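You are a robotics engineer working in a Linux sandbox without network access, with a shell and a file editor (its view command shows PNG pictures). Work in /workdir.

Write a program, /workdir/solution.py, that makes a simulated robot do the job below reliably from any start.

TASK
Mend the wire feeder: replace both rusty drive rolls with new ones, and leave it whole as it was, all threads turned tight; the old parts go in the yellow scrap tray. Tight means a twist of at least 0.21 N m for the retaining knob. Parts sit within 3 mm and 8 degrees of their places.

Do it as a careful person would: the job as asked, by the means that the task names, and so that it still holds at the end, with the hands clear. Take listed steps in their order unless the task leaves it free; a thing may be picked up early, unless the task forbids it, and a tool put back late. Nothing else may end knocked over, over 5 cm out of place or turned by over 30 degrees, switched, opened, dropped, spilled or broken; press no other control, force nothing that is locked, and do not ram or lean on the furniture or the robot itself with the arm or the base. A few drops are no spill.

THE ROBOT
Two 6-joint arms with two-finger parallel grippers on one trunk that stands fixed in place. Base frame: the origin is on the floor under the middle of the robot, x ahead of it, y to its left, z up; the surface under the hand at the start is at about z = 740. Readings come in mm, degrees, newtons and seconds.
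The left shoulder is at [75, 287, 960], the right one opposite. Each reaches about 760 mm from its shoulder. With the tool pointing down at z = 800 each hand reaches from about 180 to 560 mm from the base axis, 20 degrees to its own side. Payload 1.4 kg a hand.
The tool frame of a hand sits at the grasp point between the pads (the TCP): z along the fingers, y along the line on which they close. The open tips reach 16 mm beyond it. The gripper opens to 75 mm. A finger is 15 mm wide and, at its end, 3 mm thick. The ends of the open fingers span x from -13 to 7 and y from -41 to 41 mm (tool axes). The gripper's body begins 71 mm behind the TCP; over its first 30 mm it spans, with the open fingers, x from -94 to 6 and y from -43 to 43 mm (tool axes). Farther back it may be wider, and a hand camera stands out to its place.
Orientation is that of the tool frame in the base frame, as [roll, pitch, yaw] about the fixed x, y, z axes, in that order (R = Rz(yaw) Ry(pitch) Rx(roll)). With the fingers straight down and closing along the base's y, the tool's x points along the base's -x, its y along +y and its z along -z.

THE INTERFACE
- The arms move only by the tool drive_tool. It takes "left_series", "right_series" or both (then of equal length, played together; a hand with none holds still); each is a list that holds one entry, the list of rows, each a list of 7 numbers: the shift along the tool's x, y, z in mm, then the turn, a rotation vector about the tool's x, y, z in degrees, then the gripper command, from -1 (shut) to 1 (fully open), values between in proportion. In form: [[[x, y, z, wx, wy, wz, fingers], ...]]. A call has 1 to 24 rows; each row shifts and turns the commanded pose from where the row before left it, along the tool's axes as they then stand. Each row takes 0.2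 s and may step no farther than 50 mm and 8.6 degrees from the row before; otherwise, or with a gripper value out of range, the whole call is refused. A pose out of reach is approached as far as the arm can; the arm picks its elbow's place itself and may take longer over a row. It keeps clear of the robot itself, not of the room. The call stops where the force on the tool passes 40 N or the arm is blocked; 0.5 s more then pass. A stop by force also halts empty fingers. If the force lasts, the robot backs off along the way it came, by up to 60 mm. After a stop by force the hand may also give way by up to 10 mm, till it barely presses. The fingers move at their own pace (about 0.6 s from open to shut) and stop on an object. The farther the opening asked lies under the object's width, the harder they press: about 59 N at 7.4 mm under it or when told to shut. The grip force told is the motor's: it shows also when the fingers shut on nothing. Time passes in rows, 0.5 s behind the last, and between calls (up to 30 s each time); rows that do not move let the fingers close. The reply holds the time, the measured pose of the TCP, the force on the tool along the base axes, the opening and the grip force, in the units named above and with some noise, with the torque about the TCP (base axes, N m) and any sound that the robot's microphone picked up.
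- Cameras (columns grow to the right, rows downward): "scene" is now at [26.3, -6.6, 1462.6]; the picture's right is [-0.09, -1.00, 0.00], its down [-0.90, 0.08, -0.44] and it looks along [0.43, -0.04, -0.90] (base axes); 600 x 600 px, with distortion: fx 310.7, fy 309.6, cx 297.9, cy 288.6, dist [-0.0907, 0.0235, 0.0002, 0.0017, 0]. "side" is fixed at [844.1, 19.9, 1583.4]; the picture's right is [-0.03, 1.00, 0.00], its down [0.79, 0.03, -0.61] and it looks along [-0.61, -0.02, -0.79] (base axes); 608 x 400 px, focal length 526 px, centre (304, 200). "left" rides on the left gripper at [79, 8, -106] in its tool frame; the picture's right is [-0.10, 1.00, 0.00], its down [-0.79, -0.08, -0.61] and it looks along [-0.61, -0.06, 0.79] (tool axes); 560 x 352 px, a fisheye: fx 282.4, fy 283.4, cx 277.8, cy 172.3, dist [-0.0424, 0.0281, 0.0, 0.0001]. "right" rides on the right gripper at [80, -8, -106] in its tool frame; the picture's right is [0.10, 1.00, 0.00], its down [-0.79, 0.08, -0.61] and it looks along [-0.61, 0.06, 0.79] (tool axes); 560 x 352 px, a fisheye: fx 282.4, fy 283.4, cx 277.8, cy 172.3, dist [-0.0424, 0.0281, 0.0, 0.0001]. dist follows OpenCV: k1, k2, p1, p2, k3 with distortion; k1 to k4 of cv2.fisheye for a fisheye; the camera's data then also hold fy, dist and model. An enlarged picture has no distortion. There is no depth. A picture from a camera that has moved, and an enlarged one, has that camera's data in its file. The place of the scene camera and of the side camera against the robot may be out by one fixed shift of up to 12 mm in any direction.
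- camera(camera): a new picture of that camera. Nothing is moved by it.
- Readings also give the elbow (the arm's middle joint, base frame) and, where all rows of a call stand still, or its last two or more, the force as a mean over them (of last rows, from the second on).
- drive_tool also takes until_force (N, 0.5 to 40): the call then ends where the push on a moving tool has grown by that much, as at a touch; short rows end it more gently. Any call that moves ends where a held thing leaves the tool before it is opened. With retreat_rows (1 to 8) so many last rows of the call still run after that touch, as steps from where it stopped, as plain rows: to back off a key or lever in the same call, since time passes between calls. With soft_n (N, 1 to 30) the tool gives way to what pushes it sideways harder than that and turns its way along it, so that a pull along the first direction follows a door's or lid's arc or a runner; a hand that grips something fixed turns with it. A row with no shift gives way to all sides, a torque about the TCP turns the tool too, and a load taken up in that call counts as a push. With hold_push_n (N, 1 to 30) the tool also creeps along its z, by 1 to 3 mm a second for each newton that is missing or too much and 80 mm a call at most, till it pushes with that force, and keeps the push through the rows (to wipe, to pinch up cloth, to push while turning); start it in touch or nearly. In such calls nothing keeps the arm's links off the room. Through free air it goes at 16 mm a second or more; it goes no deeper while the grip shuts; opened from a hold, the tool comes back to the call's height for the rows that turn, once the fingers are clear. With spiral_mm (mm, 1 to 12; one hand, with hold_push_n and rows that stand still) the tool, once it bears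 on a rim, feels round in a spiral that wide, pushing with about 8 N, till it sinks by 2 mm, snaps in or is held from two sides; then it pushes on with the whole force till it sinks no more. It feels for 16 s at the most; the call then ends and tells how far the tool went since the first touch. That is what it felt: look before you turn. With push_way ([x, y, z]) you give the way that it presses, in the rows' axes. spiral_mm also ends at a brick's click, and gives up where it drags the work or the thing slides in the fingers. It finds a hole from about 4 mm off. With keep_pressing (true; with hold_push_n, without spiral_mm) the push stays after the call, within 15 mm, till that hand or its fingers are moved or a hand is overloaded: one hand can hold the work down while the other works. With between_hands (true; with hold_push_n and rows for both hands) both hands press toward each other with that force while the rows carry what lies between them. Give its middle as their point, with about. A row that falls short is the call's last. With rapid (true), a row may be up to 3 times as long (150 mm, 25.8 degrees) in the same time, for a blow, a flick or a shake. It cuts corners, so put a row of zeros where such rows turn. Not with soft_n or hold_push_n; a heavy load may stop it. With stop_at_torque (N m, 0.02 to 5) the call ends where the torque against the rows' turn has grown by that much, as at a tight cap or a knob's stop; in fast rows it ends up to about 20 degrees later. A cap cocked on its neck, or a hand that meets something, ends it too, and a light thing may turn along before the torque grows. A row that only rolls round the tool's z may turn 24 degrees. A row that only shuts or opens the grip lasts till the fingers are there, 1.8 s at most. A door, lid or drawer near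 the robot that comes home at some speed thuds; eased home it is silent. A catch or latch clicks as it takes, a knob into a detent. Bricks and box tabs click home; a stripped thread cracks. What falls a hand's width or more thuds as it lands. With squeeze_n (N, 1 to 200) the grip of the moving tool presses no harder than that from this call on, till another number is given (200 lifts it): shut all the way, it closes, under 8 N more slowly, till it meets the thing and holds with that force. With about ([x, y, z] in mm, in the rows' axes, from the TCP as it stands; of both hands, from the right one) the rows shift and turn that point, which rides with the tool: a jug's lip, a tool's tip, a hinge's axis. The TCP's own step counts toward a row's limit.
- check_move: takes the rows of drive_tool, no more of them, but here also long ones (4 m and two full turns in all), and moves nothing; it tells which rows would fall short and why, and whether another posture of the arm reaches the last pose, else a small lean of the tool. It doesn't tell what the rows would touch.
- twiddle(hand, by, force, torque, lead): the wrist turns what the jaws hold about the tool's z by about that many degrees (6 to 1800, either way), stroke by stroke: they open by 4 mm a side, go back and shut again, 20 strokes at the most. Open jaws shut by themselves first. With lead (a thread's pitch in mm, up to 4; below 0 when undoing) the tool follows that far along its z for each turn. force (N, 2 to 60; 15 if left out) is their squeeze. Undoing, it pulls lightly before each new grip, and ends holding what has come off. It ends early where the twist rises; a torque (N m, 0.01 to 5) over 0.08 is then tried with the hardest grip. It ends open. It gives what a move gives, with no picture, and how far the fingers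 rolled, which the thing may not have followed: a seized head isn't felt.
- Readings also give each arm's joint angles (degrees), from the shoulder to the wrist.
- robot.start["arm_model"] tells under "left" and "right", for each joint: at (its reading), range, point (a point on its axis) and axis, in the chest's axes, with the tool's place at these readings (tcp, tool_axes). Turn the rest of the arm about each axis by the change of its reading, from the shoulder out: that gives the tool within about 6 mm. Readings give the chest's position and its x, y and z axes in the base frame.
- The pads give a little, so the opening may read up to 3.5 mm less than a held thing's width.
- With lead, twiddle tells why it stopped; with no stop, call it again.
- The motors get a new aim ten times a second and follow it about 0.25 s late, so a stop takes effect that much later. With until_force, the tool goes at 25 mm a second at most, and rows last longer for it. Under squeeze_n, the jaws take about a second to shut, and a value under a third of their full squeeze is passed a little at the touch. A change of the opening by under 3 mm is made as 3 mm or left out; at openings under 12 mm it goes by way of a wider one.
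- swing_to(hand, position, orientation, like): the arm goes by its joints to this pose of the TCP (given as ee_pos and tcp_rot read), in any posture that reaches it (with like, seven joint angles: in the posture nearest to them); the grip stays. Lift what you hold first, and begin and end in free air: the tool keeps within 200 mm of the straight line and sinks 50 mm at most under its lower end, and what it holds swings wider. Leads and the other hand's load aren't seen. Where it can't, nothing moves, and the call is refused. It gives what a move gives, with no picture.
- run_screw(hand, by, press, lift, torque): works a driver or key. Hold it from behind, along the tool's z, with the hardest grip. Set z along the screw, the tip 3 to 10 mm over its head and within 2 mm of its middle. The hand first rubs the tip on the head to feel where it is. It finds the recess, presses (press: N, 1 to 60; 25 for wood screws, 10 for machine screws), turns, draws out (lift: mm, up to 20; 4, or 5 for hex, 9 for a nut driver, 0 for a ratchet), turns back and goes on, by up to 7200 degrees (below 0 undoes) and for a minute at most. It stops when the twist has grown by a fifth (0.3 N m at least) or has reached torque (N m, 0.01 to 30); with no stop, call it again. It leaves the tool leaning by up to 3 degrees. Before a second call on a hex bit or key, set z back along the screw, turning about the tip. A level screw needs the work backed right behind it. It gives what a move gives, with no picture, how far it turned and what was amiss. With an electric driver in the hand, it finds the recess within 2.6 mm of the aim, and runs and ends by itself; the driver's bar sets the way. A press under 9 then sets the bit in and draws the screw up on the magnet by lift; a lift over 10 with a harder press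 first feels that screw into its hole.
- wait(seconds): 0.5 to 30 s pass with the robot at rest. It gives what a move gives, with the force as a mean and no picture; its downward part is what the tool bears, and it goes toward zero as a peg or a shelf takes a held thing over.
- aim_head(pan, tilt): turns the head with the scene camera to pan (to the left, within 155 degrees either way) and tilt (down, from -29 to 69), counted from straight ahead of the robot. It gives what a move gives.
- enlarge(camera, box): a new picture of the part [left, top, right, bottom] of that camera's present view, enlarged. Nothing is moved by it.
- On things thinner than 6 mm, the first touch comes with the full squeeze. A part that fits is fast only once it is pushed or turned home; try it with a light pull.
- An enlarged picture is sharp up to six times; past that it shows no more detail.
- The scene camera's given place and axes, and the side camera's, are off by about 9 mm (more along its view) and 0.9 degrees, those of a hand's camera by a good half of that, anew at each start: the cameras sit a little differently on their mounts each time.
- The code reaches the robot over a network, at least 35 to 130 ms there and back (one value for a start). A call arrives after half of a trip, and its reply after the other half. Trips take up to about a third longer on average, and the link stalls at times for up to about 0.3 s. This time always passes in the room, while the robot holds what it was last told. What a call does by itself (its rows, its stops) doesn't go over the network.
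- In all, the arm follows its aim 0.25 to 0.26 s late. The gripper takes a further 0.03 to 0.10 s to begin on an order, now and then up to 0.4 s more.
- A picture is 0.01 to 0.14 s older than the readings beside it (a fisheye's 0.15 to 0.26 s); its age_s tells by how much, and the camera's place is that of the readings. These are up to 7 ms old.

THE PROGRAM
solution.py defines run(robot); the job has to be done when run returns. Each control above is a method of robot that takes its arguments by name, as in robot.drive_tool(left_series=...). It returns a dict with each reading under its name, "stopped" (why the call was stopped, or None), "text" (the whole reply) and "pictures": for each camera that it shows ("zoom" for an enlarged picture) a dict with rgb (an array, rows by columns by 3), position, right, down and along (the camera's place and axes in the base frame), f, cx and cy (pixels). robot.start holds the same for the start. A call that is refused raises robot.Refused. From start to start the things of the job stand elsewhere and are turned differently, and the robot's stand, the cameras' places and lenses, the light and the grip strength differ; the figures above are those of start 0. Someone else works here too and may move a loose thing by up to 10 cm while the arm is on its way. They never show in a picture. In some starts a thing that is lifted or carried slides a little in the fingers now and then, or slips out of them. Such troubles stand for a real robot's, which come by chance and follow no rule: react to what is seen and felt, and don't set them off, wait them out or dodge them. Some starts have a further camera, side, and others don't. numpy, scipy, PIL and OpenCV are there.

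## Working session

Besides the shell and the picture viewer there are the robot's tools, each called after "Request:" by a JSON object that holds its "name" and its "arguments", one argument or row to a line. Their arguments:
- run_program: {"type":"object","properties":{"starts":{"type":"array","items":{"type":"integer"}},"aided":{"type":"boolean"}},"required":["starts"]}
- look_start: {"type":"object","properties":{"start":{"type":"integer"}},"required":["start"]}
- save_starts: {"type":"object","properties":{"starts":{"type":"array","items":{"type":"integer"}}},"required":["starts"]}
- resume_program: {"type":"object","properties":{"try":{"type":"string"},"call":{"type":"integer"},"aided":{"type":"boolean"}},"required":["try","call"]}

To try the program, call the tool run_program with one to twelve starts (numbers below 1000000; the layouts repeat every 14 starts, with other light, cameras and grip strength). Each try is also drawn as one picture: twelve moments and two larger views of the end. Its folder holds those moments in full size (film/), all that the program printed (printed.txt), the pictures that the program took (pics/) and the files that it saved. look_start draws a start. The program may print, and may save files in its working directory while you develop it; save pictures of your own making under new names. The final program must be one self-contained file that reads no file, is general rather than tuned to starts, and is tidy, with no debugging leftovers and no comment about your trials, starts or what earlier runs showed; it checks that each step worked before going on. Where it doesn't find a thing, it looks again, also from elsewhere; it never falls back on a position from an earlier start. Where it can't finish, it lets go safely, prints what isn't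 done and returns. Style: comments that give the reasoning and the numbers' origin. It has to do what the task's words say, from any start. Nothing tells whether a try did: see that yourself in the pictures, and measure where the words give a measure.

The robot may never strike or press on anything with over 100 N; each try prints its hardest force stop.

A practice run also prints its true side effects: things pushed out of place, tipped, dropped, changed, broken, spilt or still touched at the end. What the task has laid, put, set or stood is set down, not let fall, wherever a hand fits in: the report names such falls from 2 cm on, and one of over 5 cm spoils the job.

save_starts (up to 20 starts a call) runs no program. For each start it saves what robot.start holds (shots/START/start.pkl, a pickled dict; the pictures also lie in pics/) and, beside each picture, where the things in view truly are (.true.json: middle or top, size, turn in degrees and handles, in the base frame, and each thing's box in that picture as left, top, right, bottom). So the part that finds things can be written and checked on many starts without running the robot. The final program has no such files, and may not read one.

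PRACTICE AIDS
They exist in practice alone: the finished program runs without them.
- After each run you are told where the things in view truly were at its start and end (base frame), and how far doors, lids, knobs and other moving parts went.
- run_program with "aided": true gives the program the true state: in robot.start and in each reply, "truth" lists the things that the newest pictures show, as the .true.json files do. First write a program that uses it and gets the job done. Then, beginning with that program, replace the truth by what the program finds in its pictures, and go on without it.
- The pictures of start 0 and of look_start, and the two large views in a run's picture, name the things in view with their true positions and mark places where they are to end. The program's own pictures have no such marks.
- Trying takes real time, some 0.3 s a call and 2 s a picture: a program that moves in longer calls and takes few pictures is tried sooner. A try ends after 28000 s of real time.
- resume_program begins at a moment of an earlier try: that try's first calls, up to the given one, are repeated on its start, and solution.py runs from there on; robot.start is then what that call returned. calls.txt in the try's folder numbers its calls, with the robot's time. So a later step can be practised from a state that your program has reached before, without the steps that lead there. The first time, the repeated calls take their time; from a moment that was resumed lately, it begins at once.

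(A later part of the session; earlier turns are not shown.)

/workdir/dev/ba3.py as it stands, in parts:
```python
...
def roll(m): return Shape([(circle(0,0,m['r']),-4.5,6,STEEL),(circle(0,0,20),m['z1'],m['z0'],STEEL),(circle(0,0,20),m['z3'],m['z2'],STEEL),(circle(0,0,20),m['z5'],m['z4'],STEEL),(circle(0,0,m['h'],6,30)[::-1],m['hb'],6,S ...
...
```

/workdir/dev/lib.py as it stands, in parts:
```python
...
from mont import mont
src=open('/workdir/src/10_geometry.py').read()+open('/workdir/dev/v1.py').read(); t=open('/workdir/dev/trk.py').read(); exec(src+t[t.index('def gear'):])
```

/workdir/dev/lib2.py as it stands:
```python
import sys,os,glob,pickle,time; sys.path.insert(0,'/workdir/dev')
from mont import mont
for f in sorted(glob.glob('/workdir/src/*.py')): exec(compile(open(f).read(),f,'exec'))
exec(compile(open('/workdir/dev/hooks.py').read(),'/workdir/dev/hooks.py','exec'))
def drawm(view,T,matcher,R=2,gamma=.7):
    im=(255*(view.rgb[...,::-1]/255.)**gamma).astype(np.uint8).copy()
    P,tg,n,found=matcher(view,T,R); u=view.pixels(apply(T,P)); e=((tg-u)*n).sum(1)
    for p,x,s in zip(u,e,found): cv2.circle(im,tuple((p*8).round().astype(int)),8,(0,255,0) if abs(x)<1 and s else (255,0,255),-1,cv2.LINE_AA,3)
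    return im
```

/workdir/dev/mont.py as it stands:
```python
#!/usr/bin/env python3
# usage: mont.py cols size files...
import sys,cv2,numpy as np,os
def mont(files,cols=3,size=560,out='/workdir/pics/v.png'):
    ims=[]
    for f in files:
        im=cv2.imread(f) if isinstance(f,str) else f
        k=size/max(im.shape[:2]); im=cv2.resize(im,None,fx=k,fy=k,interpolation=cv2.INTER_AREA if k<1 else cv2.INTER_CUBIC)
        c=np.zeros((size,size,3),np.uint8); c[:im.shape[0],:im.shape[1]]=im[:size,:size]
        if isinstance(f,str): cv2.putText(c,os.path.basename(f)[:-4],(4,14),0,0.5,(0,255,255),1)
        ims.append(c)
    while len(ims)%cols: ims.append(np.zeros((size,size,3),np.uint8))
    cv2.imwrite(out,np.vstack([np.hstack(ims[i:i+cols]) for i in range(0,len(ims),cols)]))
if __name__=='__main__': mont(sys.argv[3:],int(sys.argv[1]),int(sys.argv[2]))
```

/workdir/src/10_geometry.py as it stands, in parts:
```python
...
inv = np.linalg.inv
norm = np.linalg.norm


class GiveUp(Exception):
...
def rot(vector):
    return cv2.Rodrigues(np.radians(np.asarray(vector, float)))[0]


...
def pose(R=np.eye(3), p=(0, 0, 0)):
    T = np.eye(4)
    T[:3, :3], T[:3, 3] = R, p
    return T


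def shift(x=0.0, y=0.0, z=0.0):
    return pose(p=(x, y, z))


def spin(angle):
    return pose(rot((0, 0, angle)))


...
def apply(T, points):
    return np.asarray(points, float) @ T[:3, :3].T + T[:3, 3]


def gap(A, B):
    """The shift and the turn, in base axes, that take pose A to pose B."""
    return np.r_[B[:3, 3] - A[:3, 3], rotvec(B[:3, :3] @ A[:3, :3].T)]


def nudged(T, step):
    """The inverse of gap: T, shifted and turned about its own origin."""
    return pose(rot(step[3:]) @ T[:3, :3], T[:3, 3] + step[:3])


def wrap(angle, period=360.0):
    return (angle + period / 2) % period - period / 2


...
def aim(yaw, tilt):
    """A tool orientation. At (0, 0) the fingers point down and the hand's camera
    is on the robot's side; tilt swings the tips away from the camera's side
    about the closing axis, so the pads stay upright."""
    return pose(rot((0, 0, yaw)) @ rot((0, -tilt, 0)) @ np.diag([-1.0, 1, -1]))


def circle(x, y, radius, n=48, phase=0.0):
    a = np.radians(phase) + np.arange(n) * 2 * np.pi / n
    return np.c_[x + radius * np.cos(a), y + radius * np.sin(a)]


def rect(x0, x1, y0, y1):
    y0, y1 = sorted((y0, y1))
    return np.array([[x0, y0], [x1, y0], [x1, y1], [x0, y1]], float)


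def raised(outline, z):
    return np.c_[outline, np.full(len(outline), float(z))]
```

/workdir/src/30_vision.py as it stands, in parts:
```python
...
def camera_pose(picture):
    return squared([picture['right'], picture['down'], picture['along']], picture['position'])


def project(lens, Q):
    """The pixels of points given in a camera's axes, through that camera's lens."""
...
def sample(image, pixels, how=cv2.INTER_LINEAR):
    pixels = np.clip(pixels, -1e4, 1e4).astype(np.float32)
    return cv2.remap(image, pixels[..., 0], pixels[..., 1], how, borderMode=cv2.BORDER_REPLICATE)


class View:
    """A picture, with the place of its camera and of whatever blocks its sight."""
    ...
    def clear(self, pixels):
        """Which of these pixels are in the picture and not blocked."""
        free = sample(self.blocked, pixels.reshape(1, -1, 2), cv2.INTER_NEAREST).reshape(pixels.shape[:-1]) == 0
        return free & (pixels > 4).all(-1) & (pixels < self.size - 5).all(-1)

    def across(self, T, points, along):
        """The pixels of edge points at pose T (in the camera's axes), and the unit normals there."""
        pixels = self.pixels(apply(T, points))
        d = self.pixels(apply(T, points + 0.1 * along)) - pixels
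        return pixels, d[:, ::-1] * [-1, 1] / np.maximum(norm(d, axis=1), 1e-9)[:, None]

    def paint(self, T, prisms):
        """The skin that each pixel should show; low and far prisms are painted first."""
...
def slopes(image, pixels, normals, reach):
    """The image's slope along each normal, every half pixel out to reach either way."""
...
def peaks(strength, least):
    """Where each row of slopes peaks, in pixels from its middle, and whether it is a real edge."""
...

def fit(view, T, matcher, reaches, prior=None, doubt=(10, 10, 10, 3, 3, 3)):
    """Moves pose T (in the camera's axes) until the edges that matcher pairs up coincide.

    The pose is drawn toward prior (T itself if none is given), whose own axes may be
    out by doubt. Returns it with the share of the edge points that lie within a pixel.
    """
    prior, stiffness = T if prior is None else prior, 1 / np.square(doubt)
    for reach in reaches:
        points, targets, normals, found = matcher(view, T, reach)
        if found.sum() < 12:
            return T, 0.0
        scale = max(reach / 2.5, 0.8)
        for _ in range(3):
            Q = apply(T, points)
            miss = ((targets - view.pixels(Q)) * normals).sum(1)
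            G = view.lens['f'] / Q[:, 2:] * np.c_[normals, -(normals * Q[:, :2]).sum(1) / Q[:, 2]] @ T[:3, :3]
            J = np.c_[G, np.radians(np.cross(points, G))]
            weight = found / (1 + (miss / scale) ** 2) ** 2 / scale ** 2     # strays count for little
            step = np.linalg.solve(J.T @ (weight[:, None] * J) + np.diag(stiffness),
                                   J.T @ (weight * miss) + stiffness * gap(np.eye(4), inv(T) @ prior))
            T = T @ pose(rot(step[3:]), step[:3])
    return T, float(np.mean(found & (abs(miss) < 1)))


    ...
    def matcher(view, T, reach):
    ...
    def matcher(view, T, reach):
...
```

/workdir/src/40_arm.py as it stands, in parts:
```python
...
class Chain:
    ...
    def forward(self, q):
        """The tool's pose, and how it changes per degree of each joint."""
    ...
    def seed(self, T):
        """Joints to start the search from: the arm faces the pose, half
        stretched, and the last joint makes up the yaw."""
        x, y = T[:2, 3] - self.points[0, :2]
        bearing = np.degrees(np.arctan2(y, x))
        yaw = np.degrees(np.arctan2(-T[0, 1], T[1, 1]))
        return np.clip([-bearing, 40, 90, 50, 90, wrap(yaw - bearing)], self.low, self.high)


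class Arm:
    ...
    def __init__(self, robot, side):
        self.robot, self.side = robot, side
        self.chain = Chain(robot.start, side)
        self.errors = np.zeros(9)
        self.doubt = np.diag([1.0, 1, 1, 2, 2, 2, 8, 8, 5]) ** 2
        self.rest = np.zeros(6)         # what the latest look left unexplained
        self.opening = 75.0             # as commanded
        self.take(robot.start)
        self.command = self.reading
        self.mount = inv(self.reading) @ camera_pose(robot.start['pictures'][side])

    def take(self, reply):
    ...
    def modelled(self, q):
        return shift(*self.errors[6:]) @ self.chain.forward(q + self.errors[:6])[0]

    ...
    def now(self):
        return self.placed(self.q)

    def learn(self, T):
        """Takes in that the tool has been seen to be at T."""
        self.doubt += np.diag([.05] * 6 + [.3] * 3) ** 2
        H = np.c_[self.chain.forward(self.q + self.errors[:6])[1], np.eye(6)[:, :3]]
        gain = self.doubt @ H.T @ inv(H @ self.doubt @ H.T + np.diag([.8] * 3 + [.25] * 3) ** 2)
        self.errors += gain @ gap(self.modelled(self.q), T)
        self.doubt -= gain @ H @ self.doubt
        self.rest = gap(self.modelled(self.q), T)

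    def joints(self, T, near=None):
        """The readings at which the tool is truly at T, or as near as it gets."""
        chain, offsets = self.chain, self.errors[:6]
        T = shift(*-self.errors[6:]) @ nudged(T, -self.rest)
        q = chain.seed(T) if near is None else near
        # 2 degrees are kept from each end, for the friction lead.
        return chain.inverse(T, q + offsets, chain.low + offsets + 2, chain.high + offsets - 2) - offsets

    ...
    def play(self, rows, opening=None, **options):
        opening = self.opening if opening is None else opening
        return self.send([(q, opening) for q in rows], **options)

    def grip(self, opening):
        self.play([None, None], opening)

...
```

View /workdir/pics/v.png

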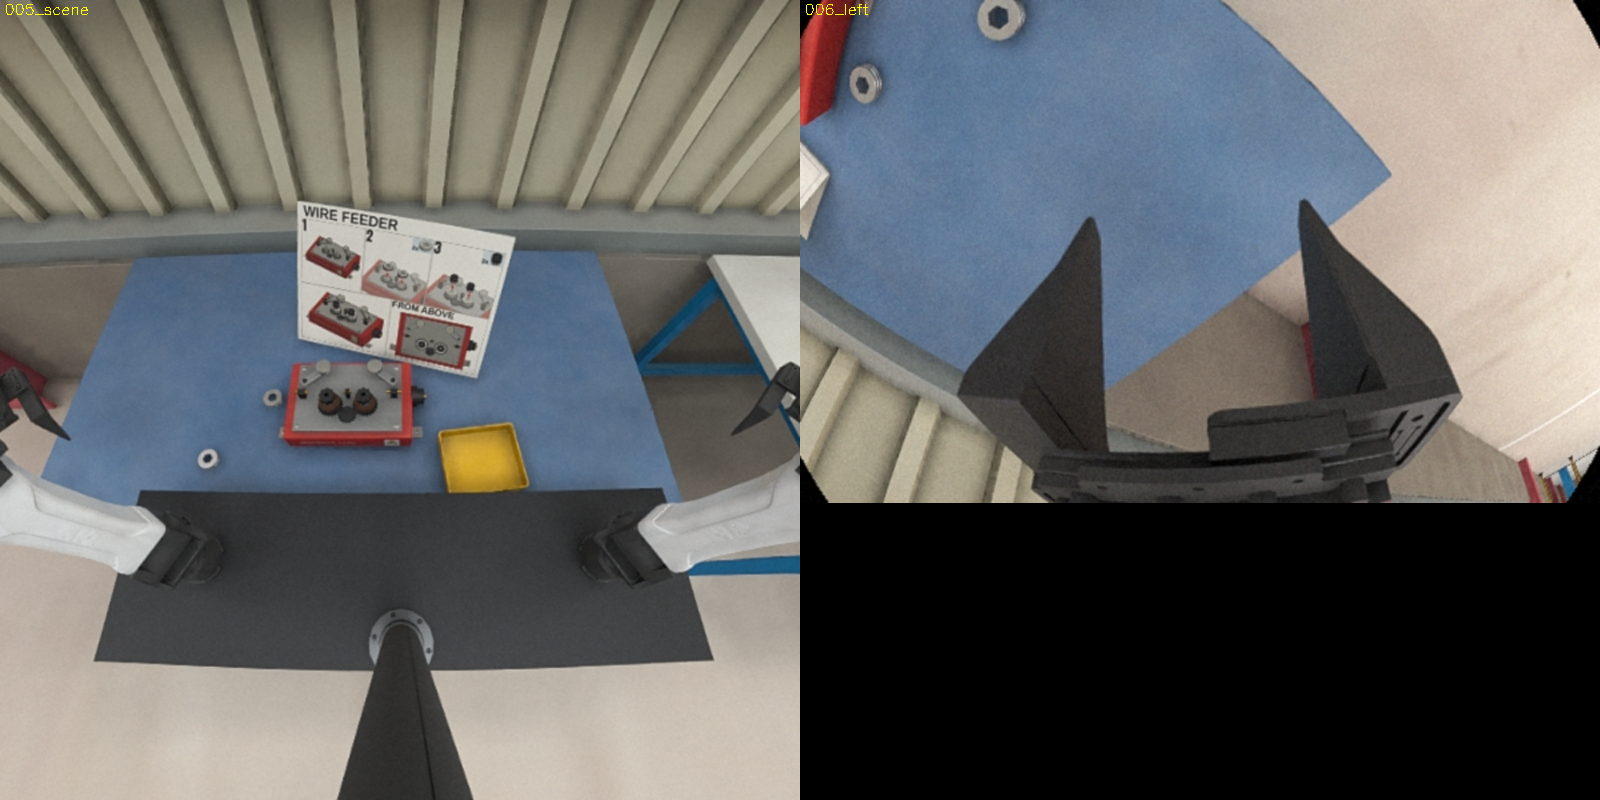

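```bash
cd /workdir; cat > src/20_shapes.py <<'E'
# ---------------------------------------------------------------- shapes

# What a surface looks like. PLAIN things only hide others.
DARK, RED, PLATE, STEEL, RUST, PLAIN = range(1, 7)


class Shape:
    """Prisms (outline, bottom, top, skin) along z, and points on their edges.

    Each point knows its edge's direction and the two faces that meet there, which
    tells from where it is seen. A clockwise outline is a hole.
    """

    def __init__(self, prisms, spacing):
        self.prisms, rows = prisms, []

        def add(points, *columns):
            rows.append(np.hstack([points] + [np.ones((len(points), 1)) * c for c in columns]))

        for outline, bottom, top, skin in prisms:
            if skin in (RED, PLAIN):
                continue
            sides = np.roll(outline, -1, 0) - outline
            lengths = norm(sides, axis=1)
            along = raised(sides / lengths[:, None], 0)
            outward = np.cross(along, UP)
            counts = np.maximum(1, np.round(lengths / spacing)).astype(int)
            k = np.repeat(np.arange(len(outline)), counts)
            shares = np.concatenate([(np.arange(n) + 0.5) / n for n in counts])
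            rim = outline[k] + sides[k] * shares[:, None]
            add(raised(rim, top), along[k], UP, outward[k], [skin, True])
            add(raised(rim, bottom), along[k], -UP, outward[k], [skin, True])
            for z in np.linspace(bottom, top, int((top - bottom) / spacing) + 1)[1:-1]:
                add(raised(outline, z), UP, np.roll(outward, 1, 0), outward, [skin, False])
        rows = np.vstack(rows)
        self.points, self.along, self.face, self.other = (rows[:, i:i + 3] for i in (0, 3, 6, 9))
        self.skin, self.rim = rows[:, 12].astype(int), rows[:, 13] > 0

    def facing(self, eye):
        to_eye = eye - self.points
        return (to_eye * self.face).sum(1) > 0, (to_eye * self.other).sum(1) > 0


class Fixture(Shape):
    """A shape seen from above, known by its outlines and the colours on their two sides."""

    # For the skin inside and the skin outside: the mix of red, green and blue that rises outward.
    CONTRASTS = {(DARK, PLATE): (0, 1, 0), (PLATE, RED): (1, -1, 0), (STEEL, DARK): (0, -1, 0),
                 (RUST, PLATE): (-1, 1, 0), (RUST, DARK): (-1, 1, 0)}

    def edges(self, view, T):
        """The edge points that show at pose T, with their pixels, normals and colour mixes."""
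        one, other = self.facing(inv(T)[:3, 3])
        k = np.flatnonzero(one != other)
        pixels, normals = view.across(T, self.points[k], self.along[k])
        outward = view.pixels(apply(T, self.points[k] + 0.1 * (self.face[k] + self.other[k]))) - pixels
        normals *= np.sign((outward * normals).sum(1))[:, None]
        probes = pixels + np.array([-1.5, 2, 3.5])[:, None, None] * normals
        inside, near, far = sample(view.paint(T, self.prisms), probes, cv2.INTER_NEAREST)
        mix = np.zeros((len(k), 3))
        for (a, b), colour in self.CONTRASTS.items():
            mix[(self.skin[k] == a) & (inside == a) & (near == b) & (far == b)] = colour
        use = mix.any(1)
        return self.points[k[use]], pixels[use], normals[use], mix[use]

    def match(self, view, T, reach):
        points, pixels, normals, mix = view.in_sight(self.edges(view, T))
        offset, found = peaks((slopes(view.smooth, pixels, normals, reach) * mix[:, None]).sum(2), 2.5)
        return points, pixels + offset[:, None] * normals, normals, found


class Part(Shape):
    """A loose part, about round, with its bore as the last prism. It is known by all
    its edges, whatever their colour: steel mirrors the room, and anything may lie behind.

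    period is the turn after which it looks the same. The pads hold it at the yaw flats,
    where the opening reads width; the tool's point pad is then on its axis, and the
    finger tips reach down to tips.
    """

    def __init__(self, name, prisms, period, flats, width, pad, tips):
        super().__init__(prisms, 1.2)
        self.name, self.period, self.flats = name, period, flats
        self.width, self.pad, self.tips = width, np.array(pad, float), tips
        self.radius, self.half = norm(self.points[:, :2], axis=1).max(), self.points[:, 2].max()
        self.hull = np.vstack([raised(circle(0, 0, self.radius, 16), z) for z in (-self.half, self.half)])

    def grasp(self, yaw, tilt):
        """The tool's pose, in the part's axes, that holds it upright."""
        T = aim(yaw, tilt) @ shift(*-self.pad)
        return shift(z=self.tips - apply(T, FINGER_EDGE)[:, 2].min()) @ T

    def edges(self, view, T):
        eye = inv(T)[:3, 3]
        one, other = self.facing(eye)
        k = np.flatnonzero(np.where(self.rim, one | other, one != other))
        # An edge is hidden if its line of sight runs through the part.
        rays = eye - self.points[k]
        rays /= norm(rays, axis=1)[:, None]
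        probes = self.points[k] + np.array([0, 1, 2, 4, 7, 11, 16])[:, None, None] * rays
        radius, z = norm(probes[..., :2], axis=2), probes[..., 2]
        solid = np.any([(z > bottom) & (z < top) & (radius < norm(outline, axis=1).min() - 0.3)
                        for outline, bottom, top, _ in self.prisms[:-1]], axis=0)
        k = k[~(solid & (radius > norm(self.prisms[-1][0][0]))).any(0)]
        return (self.points[k], *view.across(T, self.points[k], self.along[k]))

    def match(self, view, T, reach):
        points, pixels, normals = view.in_sight(self.edges(view, T))
        offset, found = peaks(norm(slopes(view.even, pixels, normals, reach), axis=2), 1.2)
        return points, pixels + offset[:, None] * normals, normals, found


# ---------------------------------------------------------------- dimensions
# All were fitted to close-up pictures from many sides, to about 0.2 mm. Places are in
# the feeder's frame: the origin is on the table, midway under the two shafts; x runs
# from the feeder's front to its back, y to the left.

TABLE_Z = 740.0                 # in the robot's base frame, as the task gives it
SHAFT_Y = 34.0
PLATE_TOP, HEX_TOP, STUD_TOP = 58.0, 82.3, 92.0
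ROLL_SEAT, KNOB_SEAT = 77.0, 95.0       # the heights of the parts' middles when fitted
PITCH = 1.25                    # M8, right-handed; the knob is off after 6 turns
TRAY_SIZE, TRAY_FLOOR, TRAY_RIM = (150.0, 130.0), 4.0, 30.0


def cog(x, y, teeth, root, tip, phase):
    """A gear's outline. A tooth takes 0.72 of the pitch at its foot and 0.26 at its crest."""
    a = np.radians(phase + (np.arange(teeth)[:, None] + [-.36, -.13, .13, .36]).ravel() * 360 / teeth)
    return np.c_[x, y] + np.tile([root, tip, tip, root], teeth)[:, None] * np.c_[np.cos(a), np.sin(a)]


def feeder_prisms():
    """The feeder without rolls and knobs."""
    prisms = [(rect(-61, 102, -122, 122), 0, 52, RED),                  # body
              (rect(-53.1, 94.4, -104.9, 104.9), 56.5, 57, PLATE),      # plate, as its rounded edge shows
              (rect(-6, 46, -154, -122), 0, 50, PLAIN),                 # torch socket
              (rect(-46, -20, -146, 146), 0, 6, PLAIN),                 # feet
              (cog(-21, 0, 16, 15.1, 17.95, 2.8), 58.9, 66.1, DARK)]    # pinion
    for y, half in ((0, 3.75), (90, 6.75), (-90, 6.75)):                # wire guides and their tubes
        prisms += [(rect(14.85, 26.2, y - half, y + half), 58.4, 80.7, DARK),
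                   (rect(18, 23, y - half - 7, y + half + 7), 74, 79.7, PLAIN)]
    for side in (1, -1):
        y = side * SHAFT_Y
        lever = apply(shift(48.9, side * 88) @ spin(side * -52), raised(rect(-10, 47, -8, 8), 0))[:, :2]
        prisms += [(cog(0, y, 22, 21.55, 24.4, 10.2), 58.9, 66.1, DARK),
                   (circle(0, y, 14, 24), 66.1, 71, STEEL),             # the roll's seat
                   (circle(0, y, 10.2, 6, 30), 71, HEX_TOP, PLAIN),
                   (circle(0, y, 4.3, 8), HEX_TOP, STUD_TOP, PLAIN),
                   (lever, 58, 70.2, PLATE),                            # the idler's lever, pivot and roll
                   (circle(48.9, side * 88, 5, 12), 70.2, 72.4, DARK),
                   (circle(77.5, side * 51.3, 16.5, 16), 60, 82, PLAIN)]
    return prisms


def knob_outline():
    a = np.arange(64) * np.pi / 32
    return (13.95 + np.cos(8 * a))[:, None] * np.c_[np.cos(a), np.sin(a)]


# The outline of a finger as its hand's camera sees it, in tool axes, with y counted
# outward from the pad: down the slanting back, across the tip and up the front.
FINGER_EDGE = np.array([[-47.4, 2, -31.5], [-17.6, 0, 1.3], [-5.1, 0, 15.4], [5, 0, 15.3],
                        [5.9, 2.6, 16], [6, 7.5, -12.1], [5.9, 20.7, -43.5]])

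# The bore is 0.4 mm wider all round than the shaft, and turns 5 degrees either way on it.
ROLL = Part('roll', [(circle(0, 0, 19.37), -4.5, 6, STEEL), (circle(0, 0, 20), 2.8, 5.4, STEEL),
                     (circle(0, 0, 20), -1.15, 1.15, STEEL), (circle(0, 0, 20), -5.4, -2.8, STEEL),
                     (circle(0, 0, 10.66, 6, 30)[::-1], -6, 6, STEEL)],
            period=60, flats=None, width=39.2, pad=(-1.5, 0, 11), tips=-5)
# Each pad bears on two of the eight lobes, so the knob can't rock in the grip.
KNOB = Part('knob', [(knob_outline(), -3.7, 11.7, DARK), (circle(0, 0, 12.45, 32), -12, -1, STEEL),
                     (circle(0, 0, 4.45, 24)[::-1], -12, 11.7, DARK)],
            period=45, flats=22.5, width=27, pad=(-3, 0, 8), tips=-5)


E
python3 - <<'E'
s=open('/workdir/src/30_vision.py').read()
a=s.index("def fit(view")
s=s[:a]+'''def fit(view, shape, T, reaches, doubt):
    """Moves a shape's pose T, in the camera's axes, till its edges lie on the picture's.

    Edges are sought ever nearer by reaches (pixels). The pose is taken to be out by about
    doubt, along and about its own axes. Returns it with the share of the edge points
    that are within a pixel.
    """
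    prior, stiffness = T, 1 / np.square(doubt)
    for reach in reaches:
        points, targets, normals, found = shape.match(view, T, reach)
        if found.sum() < 20:
            return T, 0.0
        scale = max(reach / 2.5, 0.7)
        for _ in range(3):
            Q = apply(T, points)
            miss = ((targets - view.pixels(Q)) * normals).sum(1)
            G = view.lens['f'] / Q[:, 2:] * np.c_[normals, -(normals * Q[:, :2]).sum(1) / Q[:, 2]] @ T[:3, :3]
            J = np.c_[G, np.radians(np.cross(points, G))]
            weight = found / (1 + (miss / scale) ** 2) ** 2 / scale ** 2      # strays count for little
            step = np.linalg.solve(J.T @ (weight[:, None] * J) + np.diag(stiffness),
                                   J.T @ (weight * miss) + stiffness * gap(np.eye(4), inv(T) @ prior))
            T = T @ pose(rot(step[3:]), step[:3])
    return T, float(np.mean(found & (abs(miss) < 1)))


def search(view, shape, guesses, shifts, step, doubt, tries=5):
    """The best pose of a shape among all guesses, each moved by all shifts (step mm apart).

    A quick score, how much edge of the right direction lies near the shape's edge points,
    picks a few unlike poses; the one that then fits best is returned, with its share.
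    Poses are in the frame that the view's place is in.
    """
    to_camera = inv(view.place)
    shifts = shifts @ to_camera[:3, :3].T
    guesses = [to_camera @ T for T in guesses]
    slack = int(np.ceil(0.6 * step * view.lens['f'] / norm(apply(guesses[0], shape.points.mean(0)))))
    maps = view.edge_maps(slack)
    scores = np.zeros((len(guesses), len(shifts)))
    for i, T in enumerate(guesses):
        points, _, normals = shape.edges(view, T)[:3]
        if len(points):
            k = np.linspace(0, len(points) - 1, 120).astype(int)
            way = np.round(np.arctan2(normals[k, 1], normals[k, 0]) * 8 / np.pi).astype(int) % 8
            pixels = view.pixels(apply(T, points[k]) + shifts[:, None])
            column, row = np.clip(pixels.round(), 0, view.size - 1).astype(int).transpose(2, 0, 1)
            scores[i] = maps[way, row, column].mean(1)
    results = []
    for _ in range(tries):
        i, j = np.unravel_index(scores.argmax(), scores.shape)
        reaches = np.geomspace(max(1.5 * slack, 3), 2, 5).round()
        results.append(fit(view, shape, shift(*shifts[j]) @ guesses[i], reaches, doubt))
        alike = np.array([norm(gap(guesses[i], T)) < 8 for T in guesses])
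        scores[np.ix_(alike, norm(shifts - shifts[j], axis=1) < 2.2 * step)] = -1
    T, share = max(results, key=lambda result: result[1])
    return view.place @ T, share


def enlarge(robot, camera, point, size):
    """An enlarged picture, size raw pixels wide, around a point in the camera's axes."""
    lens = robot.start['pictures'][camera]
    # The enlargement is square, as wide as its box; a flat box lets it come nearer the edge.
    half = np.array([size / 2, size / 8])
    middle = np.clip(project(lens, np.array(point, float)), half, lens['rgb'].shape[1::-1] - half)
    box = [int(round(v)) for v in (*(middle - half), *(middle + half))]
    return robot.enlarge(camera=camera, box=box)['pictures']['zoom']


'''
s=s.replace('''    def across(self''','''    def in_sight(self, edges):
        use = self.clear(edges[1])
        return [column[use] for column in edges]

    def edge_maps(self, slack):
        """For each of eight directions: how surely an edge across it lies within slack pixels."""
        dx, dy = (cv2.Sobel(self.even, -1, *order, scale=1 / 8) for order in ((1, 0), (0, 1)))
        angle = 0.5 * np.arctan2(2 * (dx * dy).sum(2), (dx * dx - dy * dy).sum(2))
        strength = np.clip(np.sqrt((dx * dx + dy * dy).sum(2)) / 2.5 - 0.4, 0, 1)
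        disc = cv2.getStructuringElement(cv2.MORPH_ELLIPSE, (2 * slack + 1,) * 2)
        maps = np.array([cv2.blur(cv2.dilate(strength * np.clip(
            1.8 - abs(wrap(angle * 8 / np.pi - way, 8)) * 1.5, 0, 1), disc), (slack | 1,) * 2) for way in range(8)])
        # What can't be seen speaks neither for a pose nor against it.
        maps[:, self.blocked > 0] = maps[:, [0, -1]] = maps[:, :, [0, -1]] = 0.3
        return maps

    def across(self''')
s=s.replace('''    pixels = np.clip(pixels, -1e4, 1e4).astype(np.float32)
''','''    if not pixels.size:
        return np.zeros(pixels.shape[:2] + image.shape[2:], image.dtype)
    pixels = np.clip(pixels, -1e4, 1e4).astype(np.float32)
''')
s=s.replace("free = sample(self.blocked, pixels.reshape(1, -1, 2), cv2.INTER_NEAREST).reshape(pixels.shape[:-1]) == 0\n        return free & (pixels > 4).all(-1) & (pixels < self.size - 5).all(-1)",
"column, row = np.moveaxis(np.clip(pixels.round(), 0, self.size - 1).astype(int), -1, 0)\n        return (self.blocked[row, column] == 0) & (pixels > 4).all(-1) & (pixels < self.size - 5).all(-1)")
open('/workdir/src/30_vision.py','w').write(s)
s=open('/workdir/src/10_geometry.py').read()
s=s.replace("norm = np.linalg.norm\n","norm = np.linalg.norm\nUP = np.array([0.0, 0, 1])\n")
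s=s.replace('''def raised(outline, z):''','''def steps(span, step):
    """Values step apart from -span to span, with 0 among them."""
    return np.arange(-(span // step), span // step + 1) * float(step)


def lattice(x=(0,), y=(0,), z=(0,)):
    return np.stack(np.meshgrid(x, y, z, indexing='ij'), -1).reshape(-1, 3).astype(float)


def raised(outline, z):''')
open('/workdir/src/10_geometry.py','w').write(s)

s=open('/workdir/src/40_arm.py').read()
s=s.replace('''        x, y = T[:2, 3] - self.points[0, :2]
        bearing = np.degrees(np.arctan2(y, x))
        yaw = np.degrees(np.arctan2(-T[0, 1], T[1, 1]))
        return np.clip([-bearing, 40, 90, 50, 90, wrap(yaw - bearing)], self.low, self.high)
''','''        x, y = T[:2, 3] - self.points[0, :2]
        bearing = np.degrees(np.arctan2(y, x))
        yaw = np.degrees(np.arctan2(-T[0, 1], T[1, 1]))
        first, last = self.axes[0] @ UP, -self.axes[5] @ self.tool[:3, 2]     # the arms are mirrored
        return np.clip([first * bearing, 40, 90, 50, 90, last * wrap(yaw - bearing)], self.low, self.high)
''')
s=s.replace('''        self.errors = np.zeros(9)
''','''        self.base = shift(z=-TABLE_Z)   # the robot's base in the feeder's frame, once that is found
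        self.errors = np.zeros(9)
''')
s=s.replace("return shift(*self.errors[6:]) @ self.chain.forward(q + self.errors[:6])[0]","return shift(*self.errors[6:]) @ self.base @ self.chain.forward(q + self.errors[:6])[0]")
s=s.replace("H = np.c_[self.chain.forward(self.q + self.errors[:6])[1], np.eye(6)[:, :3]]","J = self.chain.forward(self.q + self.errors[:6])[1]\n        H = np.c_[np.kron(np.eye(2), self.base[:3, :3]) @ J, np.eye(6)[:, :3]]")
s=s.replace("T = shift(*-self.errors[6:]) @ nudged(T, -self.rest)","T = inv(self.base) @ shift(*-self.errors[6:]) @ nudged(T, -self.rest)")
open('/workdir/src/40_arm.py','w').write(s)
E
cat > src/45_hand.py <<'E'
class FingerOutline:
    """The fingers' outlines in pictures at several openings, in the hand camera's given axes."""

    def __init__(self, views, to_camera):
        self.views, self.to_camera = views, to_camera

    def match(self, _, T, reach):
        counts = (16, 10, 6, 2, 16, 16)
        k = np.repeat(np.arange(len(counts)), counts)
        shares = np.concatenate([(np.arange(n) + 0.5) / n * 0.8 + 0.1 for n in counts])
        sides = np.diff(FINGER_EDGE, axis=0)[k]
        columns = []
        for view, opening in self.views:
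            for sign in (1, -1):
                points = (FINGER_EDGE[k] + shares[:, None] * sides + [0, opening / 2, 0]) * [1, sign, 1]
                points = apply(self.to_camera, points)
                along = -sign * sides * [1, sign, 1] @ self.to_camera[:3, :3].T / 30
                points, pixels, normals = view.in_sight((points, *view.across(T, points, along)))
                offset, found = peaks(slopes(view.smooth, pixels, normals, reach)[..., 1], 2.5)
                columns.append((points, pixels + offset[:, None] * normals, normals, found))
        return [np.concatenate(column) for column in zip(*columns)]


def finger_blocks(opening):
    """The corners of convex blocks, in tool axes, that hold the fingers with a little to spare."""
    sections = [(18, -8, 8, 5), (-15, -36, 9, 11), (-72, -90, 10, 38)]      # z, x from and to, thickness
    return [np.array([(x, sign * (opening / 2 + y), z) for z, *xs, thick in pair for x in xs for y in (-1.5, thick)])
            for sign in (1, -1) for pair in zip(sections, sections[1:])]


class Hand(Arm):
    """An arm with its camera, and the part that it holds."""

    def __init__(self, robot, side):
        super().__init__(robot, side)
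        self.mount = inv(self.reading) @ camera_pose(robot.start['pictures'][side])
        self.part = None
        self.load = None        # the held part's pose in tool axes

    def look(self, point=None, size=None, past_load=True):
        """The whole picture, or an enlargement around a point."""
        place = self.now @ self.mount
        if point is None:
            picture = self.robot.camera(camera=self.side)['pictures'][self.side]
        else:
            picture = enlarge(self.robot, self.side, apply(inv(place), point), size)
        blocks = finger_blocks(self.width) if past_load else []
        if self.part and past_load:
            blocks.append(apply(self.load, self.part.hull * 1.15))
        return View(picture, place, [apply(inv(self.mount), block) for block in blocks])

    def calibrate(self):
        """Finds how the camera sits on its mount, from the fingers at two openings."""
        views = []
        for opening in (68, 36):
            self.play([None] * 3, opening)
            views.append((View(enlarge(self.robot, self.side, (0, 0.14, 1), 200), None), self.width))
        # The task gives about 5 mm and 0.5 degrees, more along the view.
        T, share = fit(views[0][0], FingerOutline(views, inv(self.mount)), np.eye(4),
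                       (45, 40, 30, 20, 15, 10, 8, 6, 4, 3, 2, 2), (4, 4, 7, .35, .35, .35))
        if share > 0.75:
            self.mount = self.mount @ inv(T)
        return share > 0.75

    def fix(self, feeder, span=0):
        """Finds the hand's true pose from a look at the feeder; it may be span mm out."""
        y = np.clip(self.now[1, 3], -SHAFT_Y, SHAFT_Y)
        view = self.look((0, y, 65), 280)
        T, share = fit(view, feeder, inv(view.place), (8, 6, 4, 3, 2, 2), (20, 20, 20, 5, 5, 5))
        seen = view.place @ T
        if share < 0.7 or span:
            span = max(span, 12)
            guesses = [spin(yaw) for yaw in steps(span / 5, 2)]
            shifts = lattice(steps(span, 3), steps(span, 3), steps(span / 2, 6))
            seen, share = search(view, feeder, guesses, shifts, 4, (20, 20, 20, 5, 5, 5))
        if share > 0.6:
            self.learn(inv(seen) @ self.now)
        return share > 0.6

    def find(self, part, near, span):
        """The pose of a part that stands within span mm of near, or None."""
        view = self.look(near[:3, 3], self.frame(near[:3, 3], part.radius + span + 10))
        step = max(0.8, span / 14)
        guesses = [near @ spin(turn) for turn in np.arange(0, part.period, 7.5)]
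        shifts = lattice(steps(span, step), steps(span, step), steps(min(span, 8), 3 * step))
        T, share = search(view, part, guesses, shifts, step, (5, 5, 5, 1, 1, 10))
        return T if share > 0.5 else None

    def frame(self, point, radius):
        """How many raw pixels a picture must span to hold a ball of this radius."""
        distance = norm(point - (self.now @ self.mount)[:3, 3])
        return np.clip(2 * radius / distance * self.robot.start['pictures'][self.side]['f'], 95, 300)

    def measure(self):
        """Finds how the held part sits. Between the pads it can slide, and turn about
        the closing axis and about its own."""
        middle = apply(self.now, self.load[:3, 3])
        view = self.look(middle, self.frame(middle, self.part.radius + 14), past_load=False)
        view.place = self.mount
        for span, pitch, step in ((4, 5, 0.7), (14, 45, 1.2)):
            turns = steps(self.part.period / 2 if self.part.flats is None else 0, 7.5)
            guesses = [nudged(self.load @ spin(turn), np.array([0, 0, 0, 0, angle, 0]))
                       for angle in steps(pitch, 5) for turn in turns]
            T, share = search(view, self.part, guesses, lattice(x=steps(span, step), z=steps(span, step)),
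                              step, (3, 3, 3, 3, 3, 10))
            if share > 0.6:
                self.load = T
                return True
        return False


E
python3 - <<'E'
s=open('/workdir/src/40_arm.py').read()
s=s.replace("        self.mount = inv(self.reading) @ camera_pose(robot.start['pictures'][side])\n","")
open('/workdir/src/40_arm.py','w').write(s)
s=open('/workdir/dev/lib2.py').read()
s=s.replace("def drawm(view,T,matcher,","def drawm(view,T,shape,").replace("matcher(view,T,R)","shape.match(view,T,R)")
open('/workdir/dev/lib2.py','w').write(s)
E
cd dev; cat > t11.py <<'E'
from lib2 import *
L=pickle.load(open('../runs/011_start9/log.pkl','rb')); W=inv(L[0]['Tf']@shift(z=740))
def feeder(l,parked):
    P=feeder_prisms()
    for k,g in enumerate((1,-1)):
        if l['rolls'][k]: P.append((circle(0,34*g,19.9),71.5,82.5,RUST))
        if l['knobs'][k]: P.append((circle(0,34*g,15.3,16),83,108,PLAIN))
    if parked: P.append((circle(-37,72,17,16),58,83,PLAIN))
    return Fixture(P,2.5)
rng=np.random.default_rng(0); ims=[]
for i,l in enumerate(L):
    if 'rolls' in l and l['pic']['f']<700:
        Mi=inv(l['mount']); v=View(l['pic'],W@l['now']@l['mount'],[apply(Mi,h) for h in finger_blocks(l['w'])]); F=feeder(l,i>10)
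        T,s=fit(v,F,inv(v.place),(8,6,4,3,2,2),(20,20,20,5,5,5)); true=inv(T); out=[]; t=time.time(); ims.append(drawm(v,T,F))
        for k in range(3):
            tool=nudged(true@Mi,np.r_[rng.normal(0,10,3)*[1,1,.6],rng.normal(0,3,3)]); v.place=tool@l['mount']; span=40
            seen,sh=search(v,F,[spin(y) for y in steps(span/5,2)],lattice(steps(span,3),steps(span,3),steps(span/2,6)),4,(20,20,20,5,5,5))
            out.append((round(sh,2),round(norm(gap(inv(seen)@v.place,true)),1)))
        print(i,l['tag'],round(l['now'][2,3]),round(s,2),gap(W@l['now'],true@Mi),np.array(out).tolist(),round((time.time()-t)/3,1))
mont(ims[:6],3,560)
E
python3 t11.py
```

```text
0  907 0.88 [-0.45 -0.03 -0.36 -0.08 -0.51  0.07] [[0.89, 0.0], [0.89, 0.1], [0.89, 0.0]] 0.6
1  897 0.97 [ 0.53 -0.38 -0.23 -0.    0.36 -0.04] [[0.97, 0.0], [0.97, 0.0], [0.97, 0.0]] 0.6
3  896 0.84 [ 0.07 -0.12 -0.79  0.24 -0.36  0.02] [[0.85, 0.0], [0.84, 0.0], [0.84, 0.0]] 0.6
5  876 0.97 [-1.    0.   -0.22 -0.08 -1.85 -0.12] [[0.96, 0.1], [0.96, 0.0], [0.96, 0.0]] 0.6
8 heldknobw 883 0.94 [-0.97 -0.1  -0.48 -0.04 -1.81 -0.09] [[0.95, 0.0], [0.95, 0.0], [0.95, 0.0]] 0.6
13 stud 880 0.97 [-1.28  0.14 -0.25 -0.16 -2.   -0.15] [[0.98, 0.0], [0.98, 0.0], [0.97, 0.0]] 0.6
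19 bare 880 0.95 [ 0.69 -0.95 -0.33  0.5  -0.53 -0.28] [[0.95, 0.0], [0.95, 0.0], [0.94, 0.0]] 0.6
21 bare 868 0.98 [ 0.26 -0.31 -0.09  0.07  0.24 -0.05] [[0.98, 0.0], [0.98, 0.0], [0.98, 0.0]] 0.6
23 bare 870 0.86 [ 0.06  0.07 -0.05 -0.02 -0.13 -0.08] [[0.87, 0.0], [0.87, 0.0], [0.86, 0.1]] 0.6
25 bare 860 0.89 [ 0.91  2.52  0.63  0.03 -0.27  0.2 ] [[0.94, 0.3], [0.94, 0.2], [0.94, 0.3]] 0.6
27 bare 844 0.95 [ 0.36  1.16  0.15 -0.   -0.53  0.07] [[0.96, 0.1], [0.95, 0.1], [0.96, 0.0]] 0.6
35 heldneww 858 0.9 [ 0.76  1.38  0.38 -0.1  -0.38  0.13] [[0.9, 0.0], [0.9, 0.0], [0.9, 0.0]] 0.6
```

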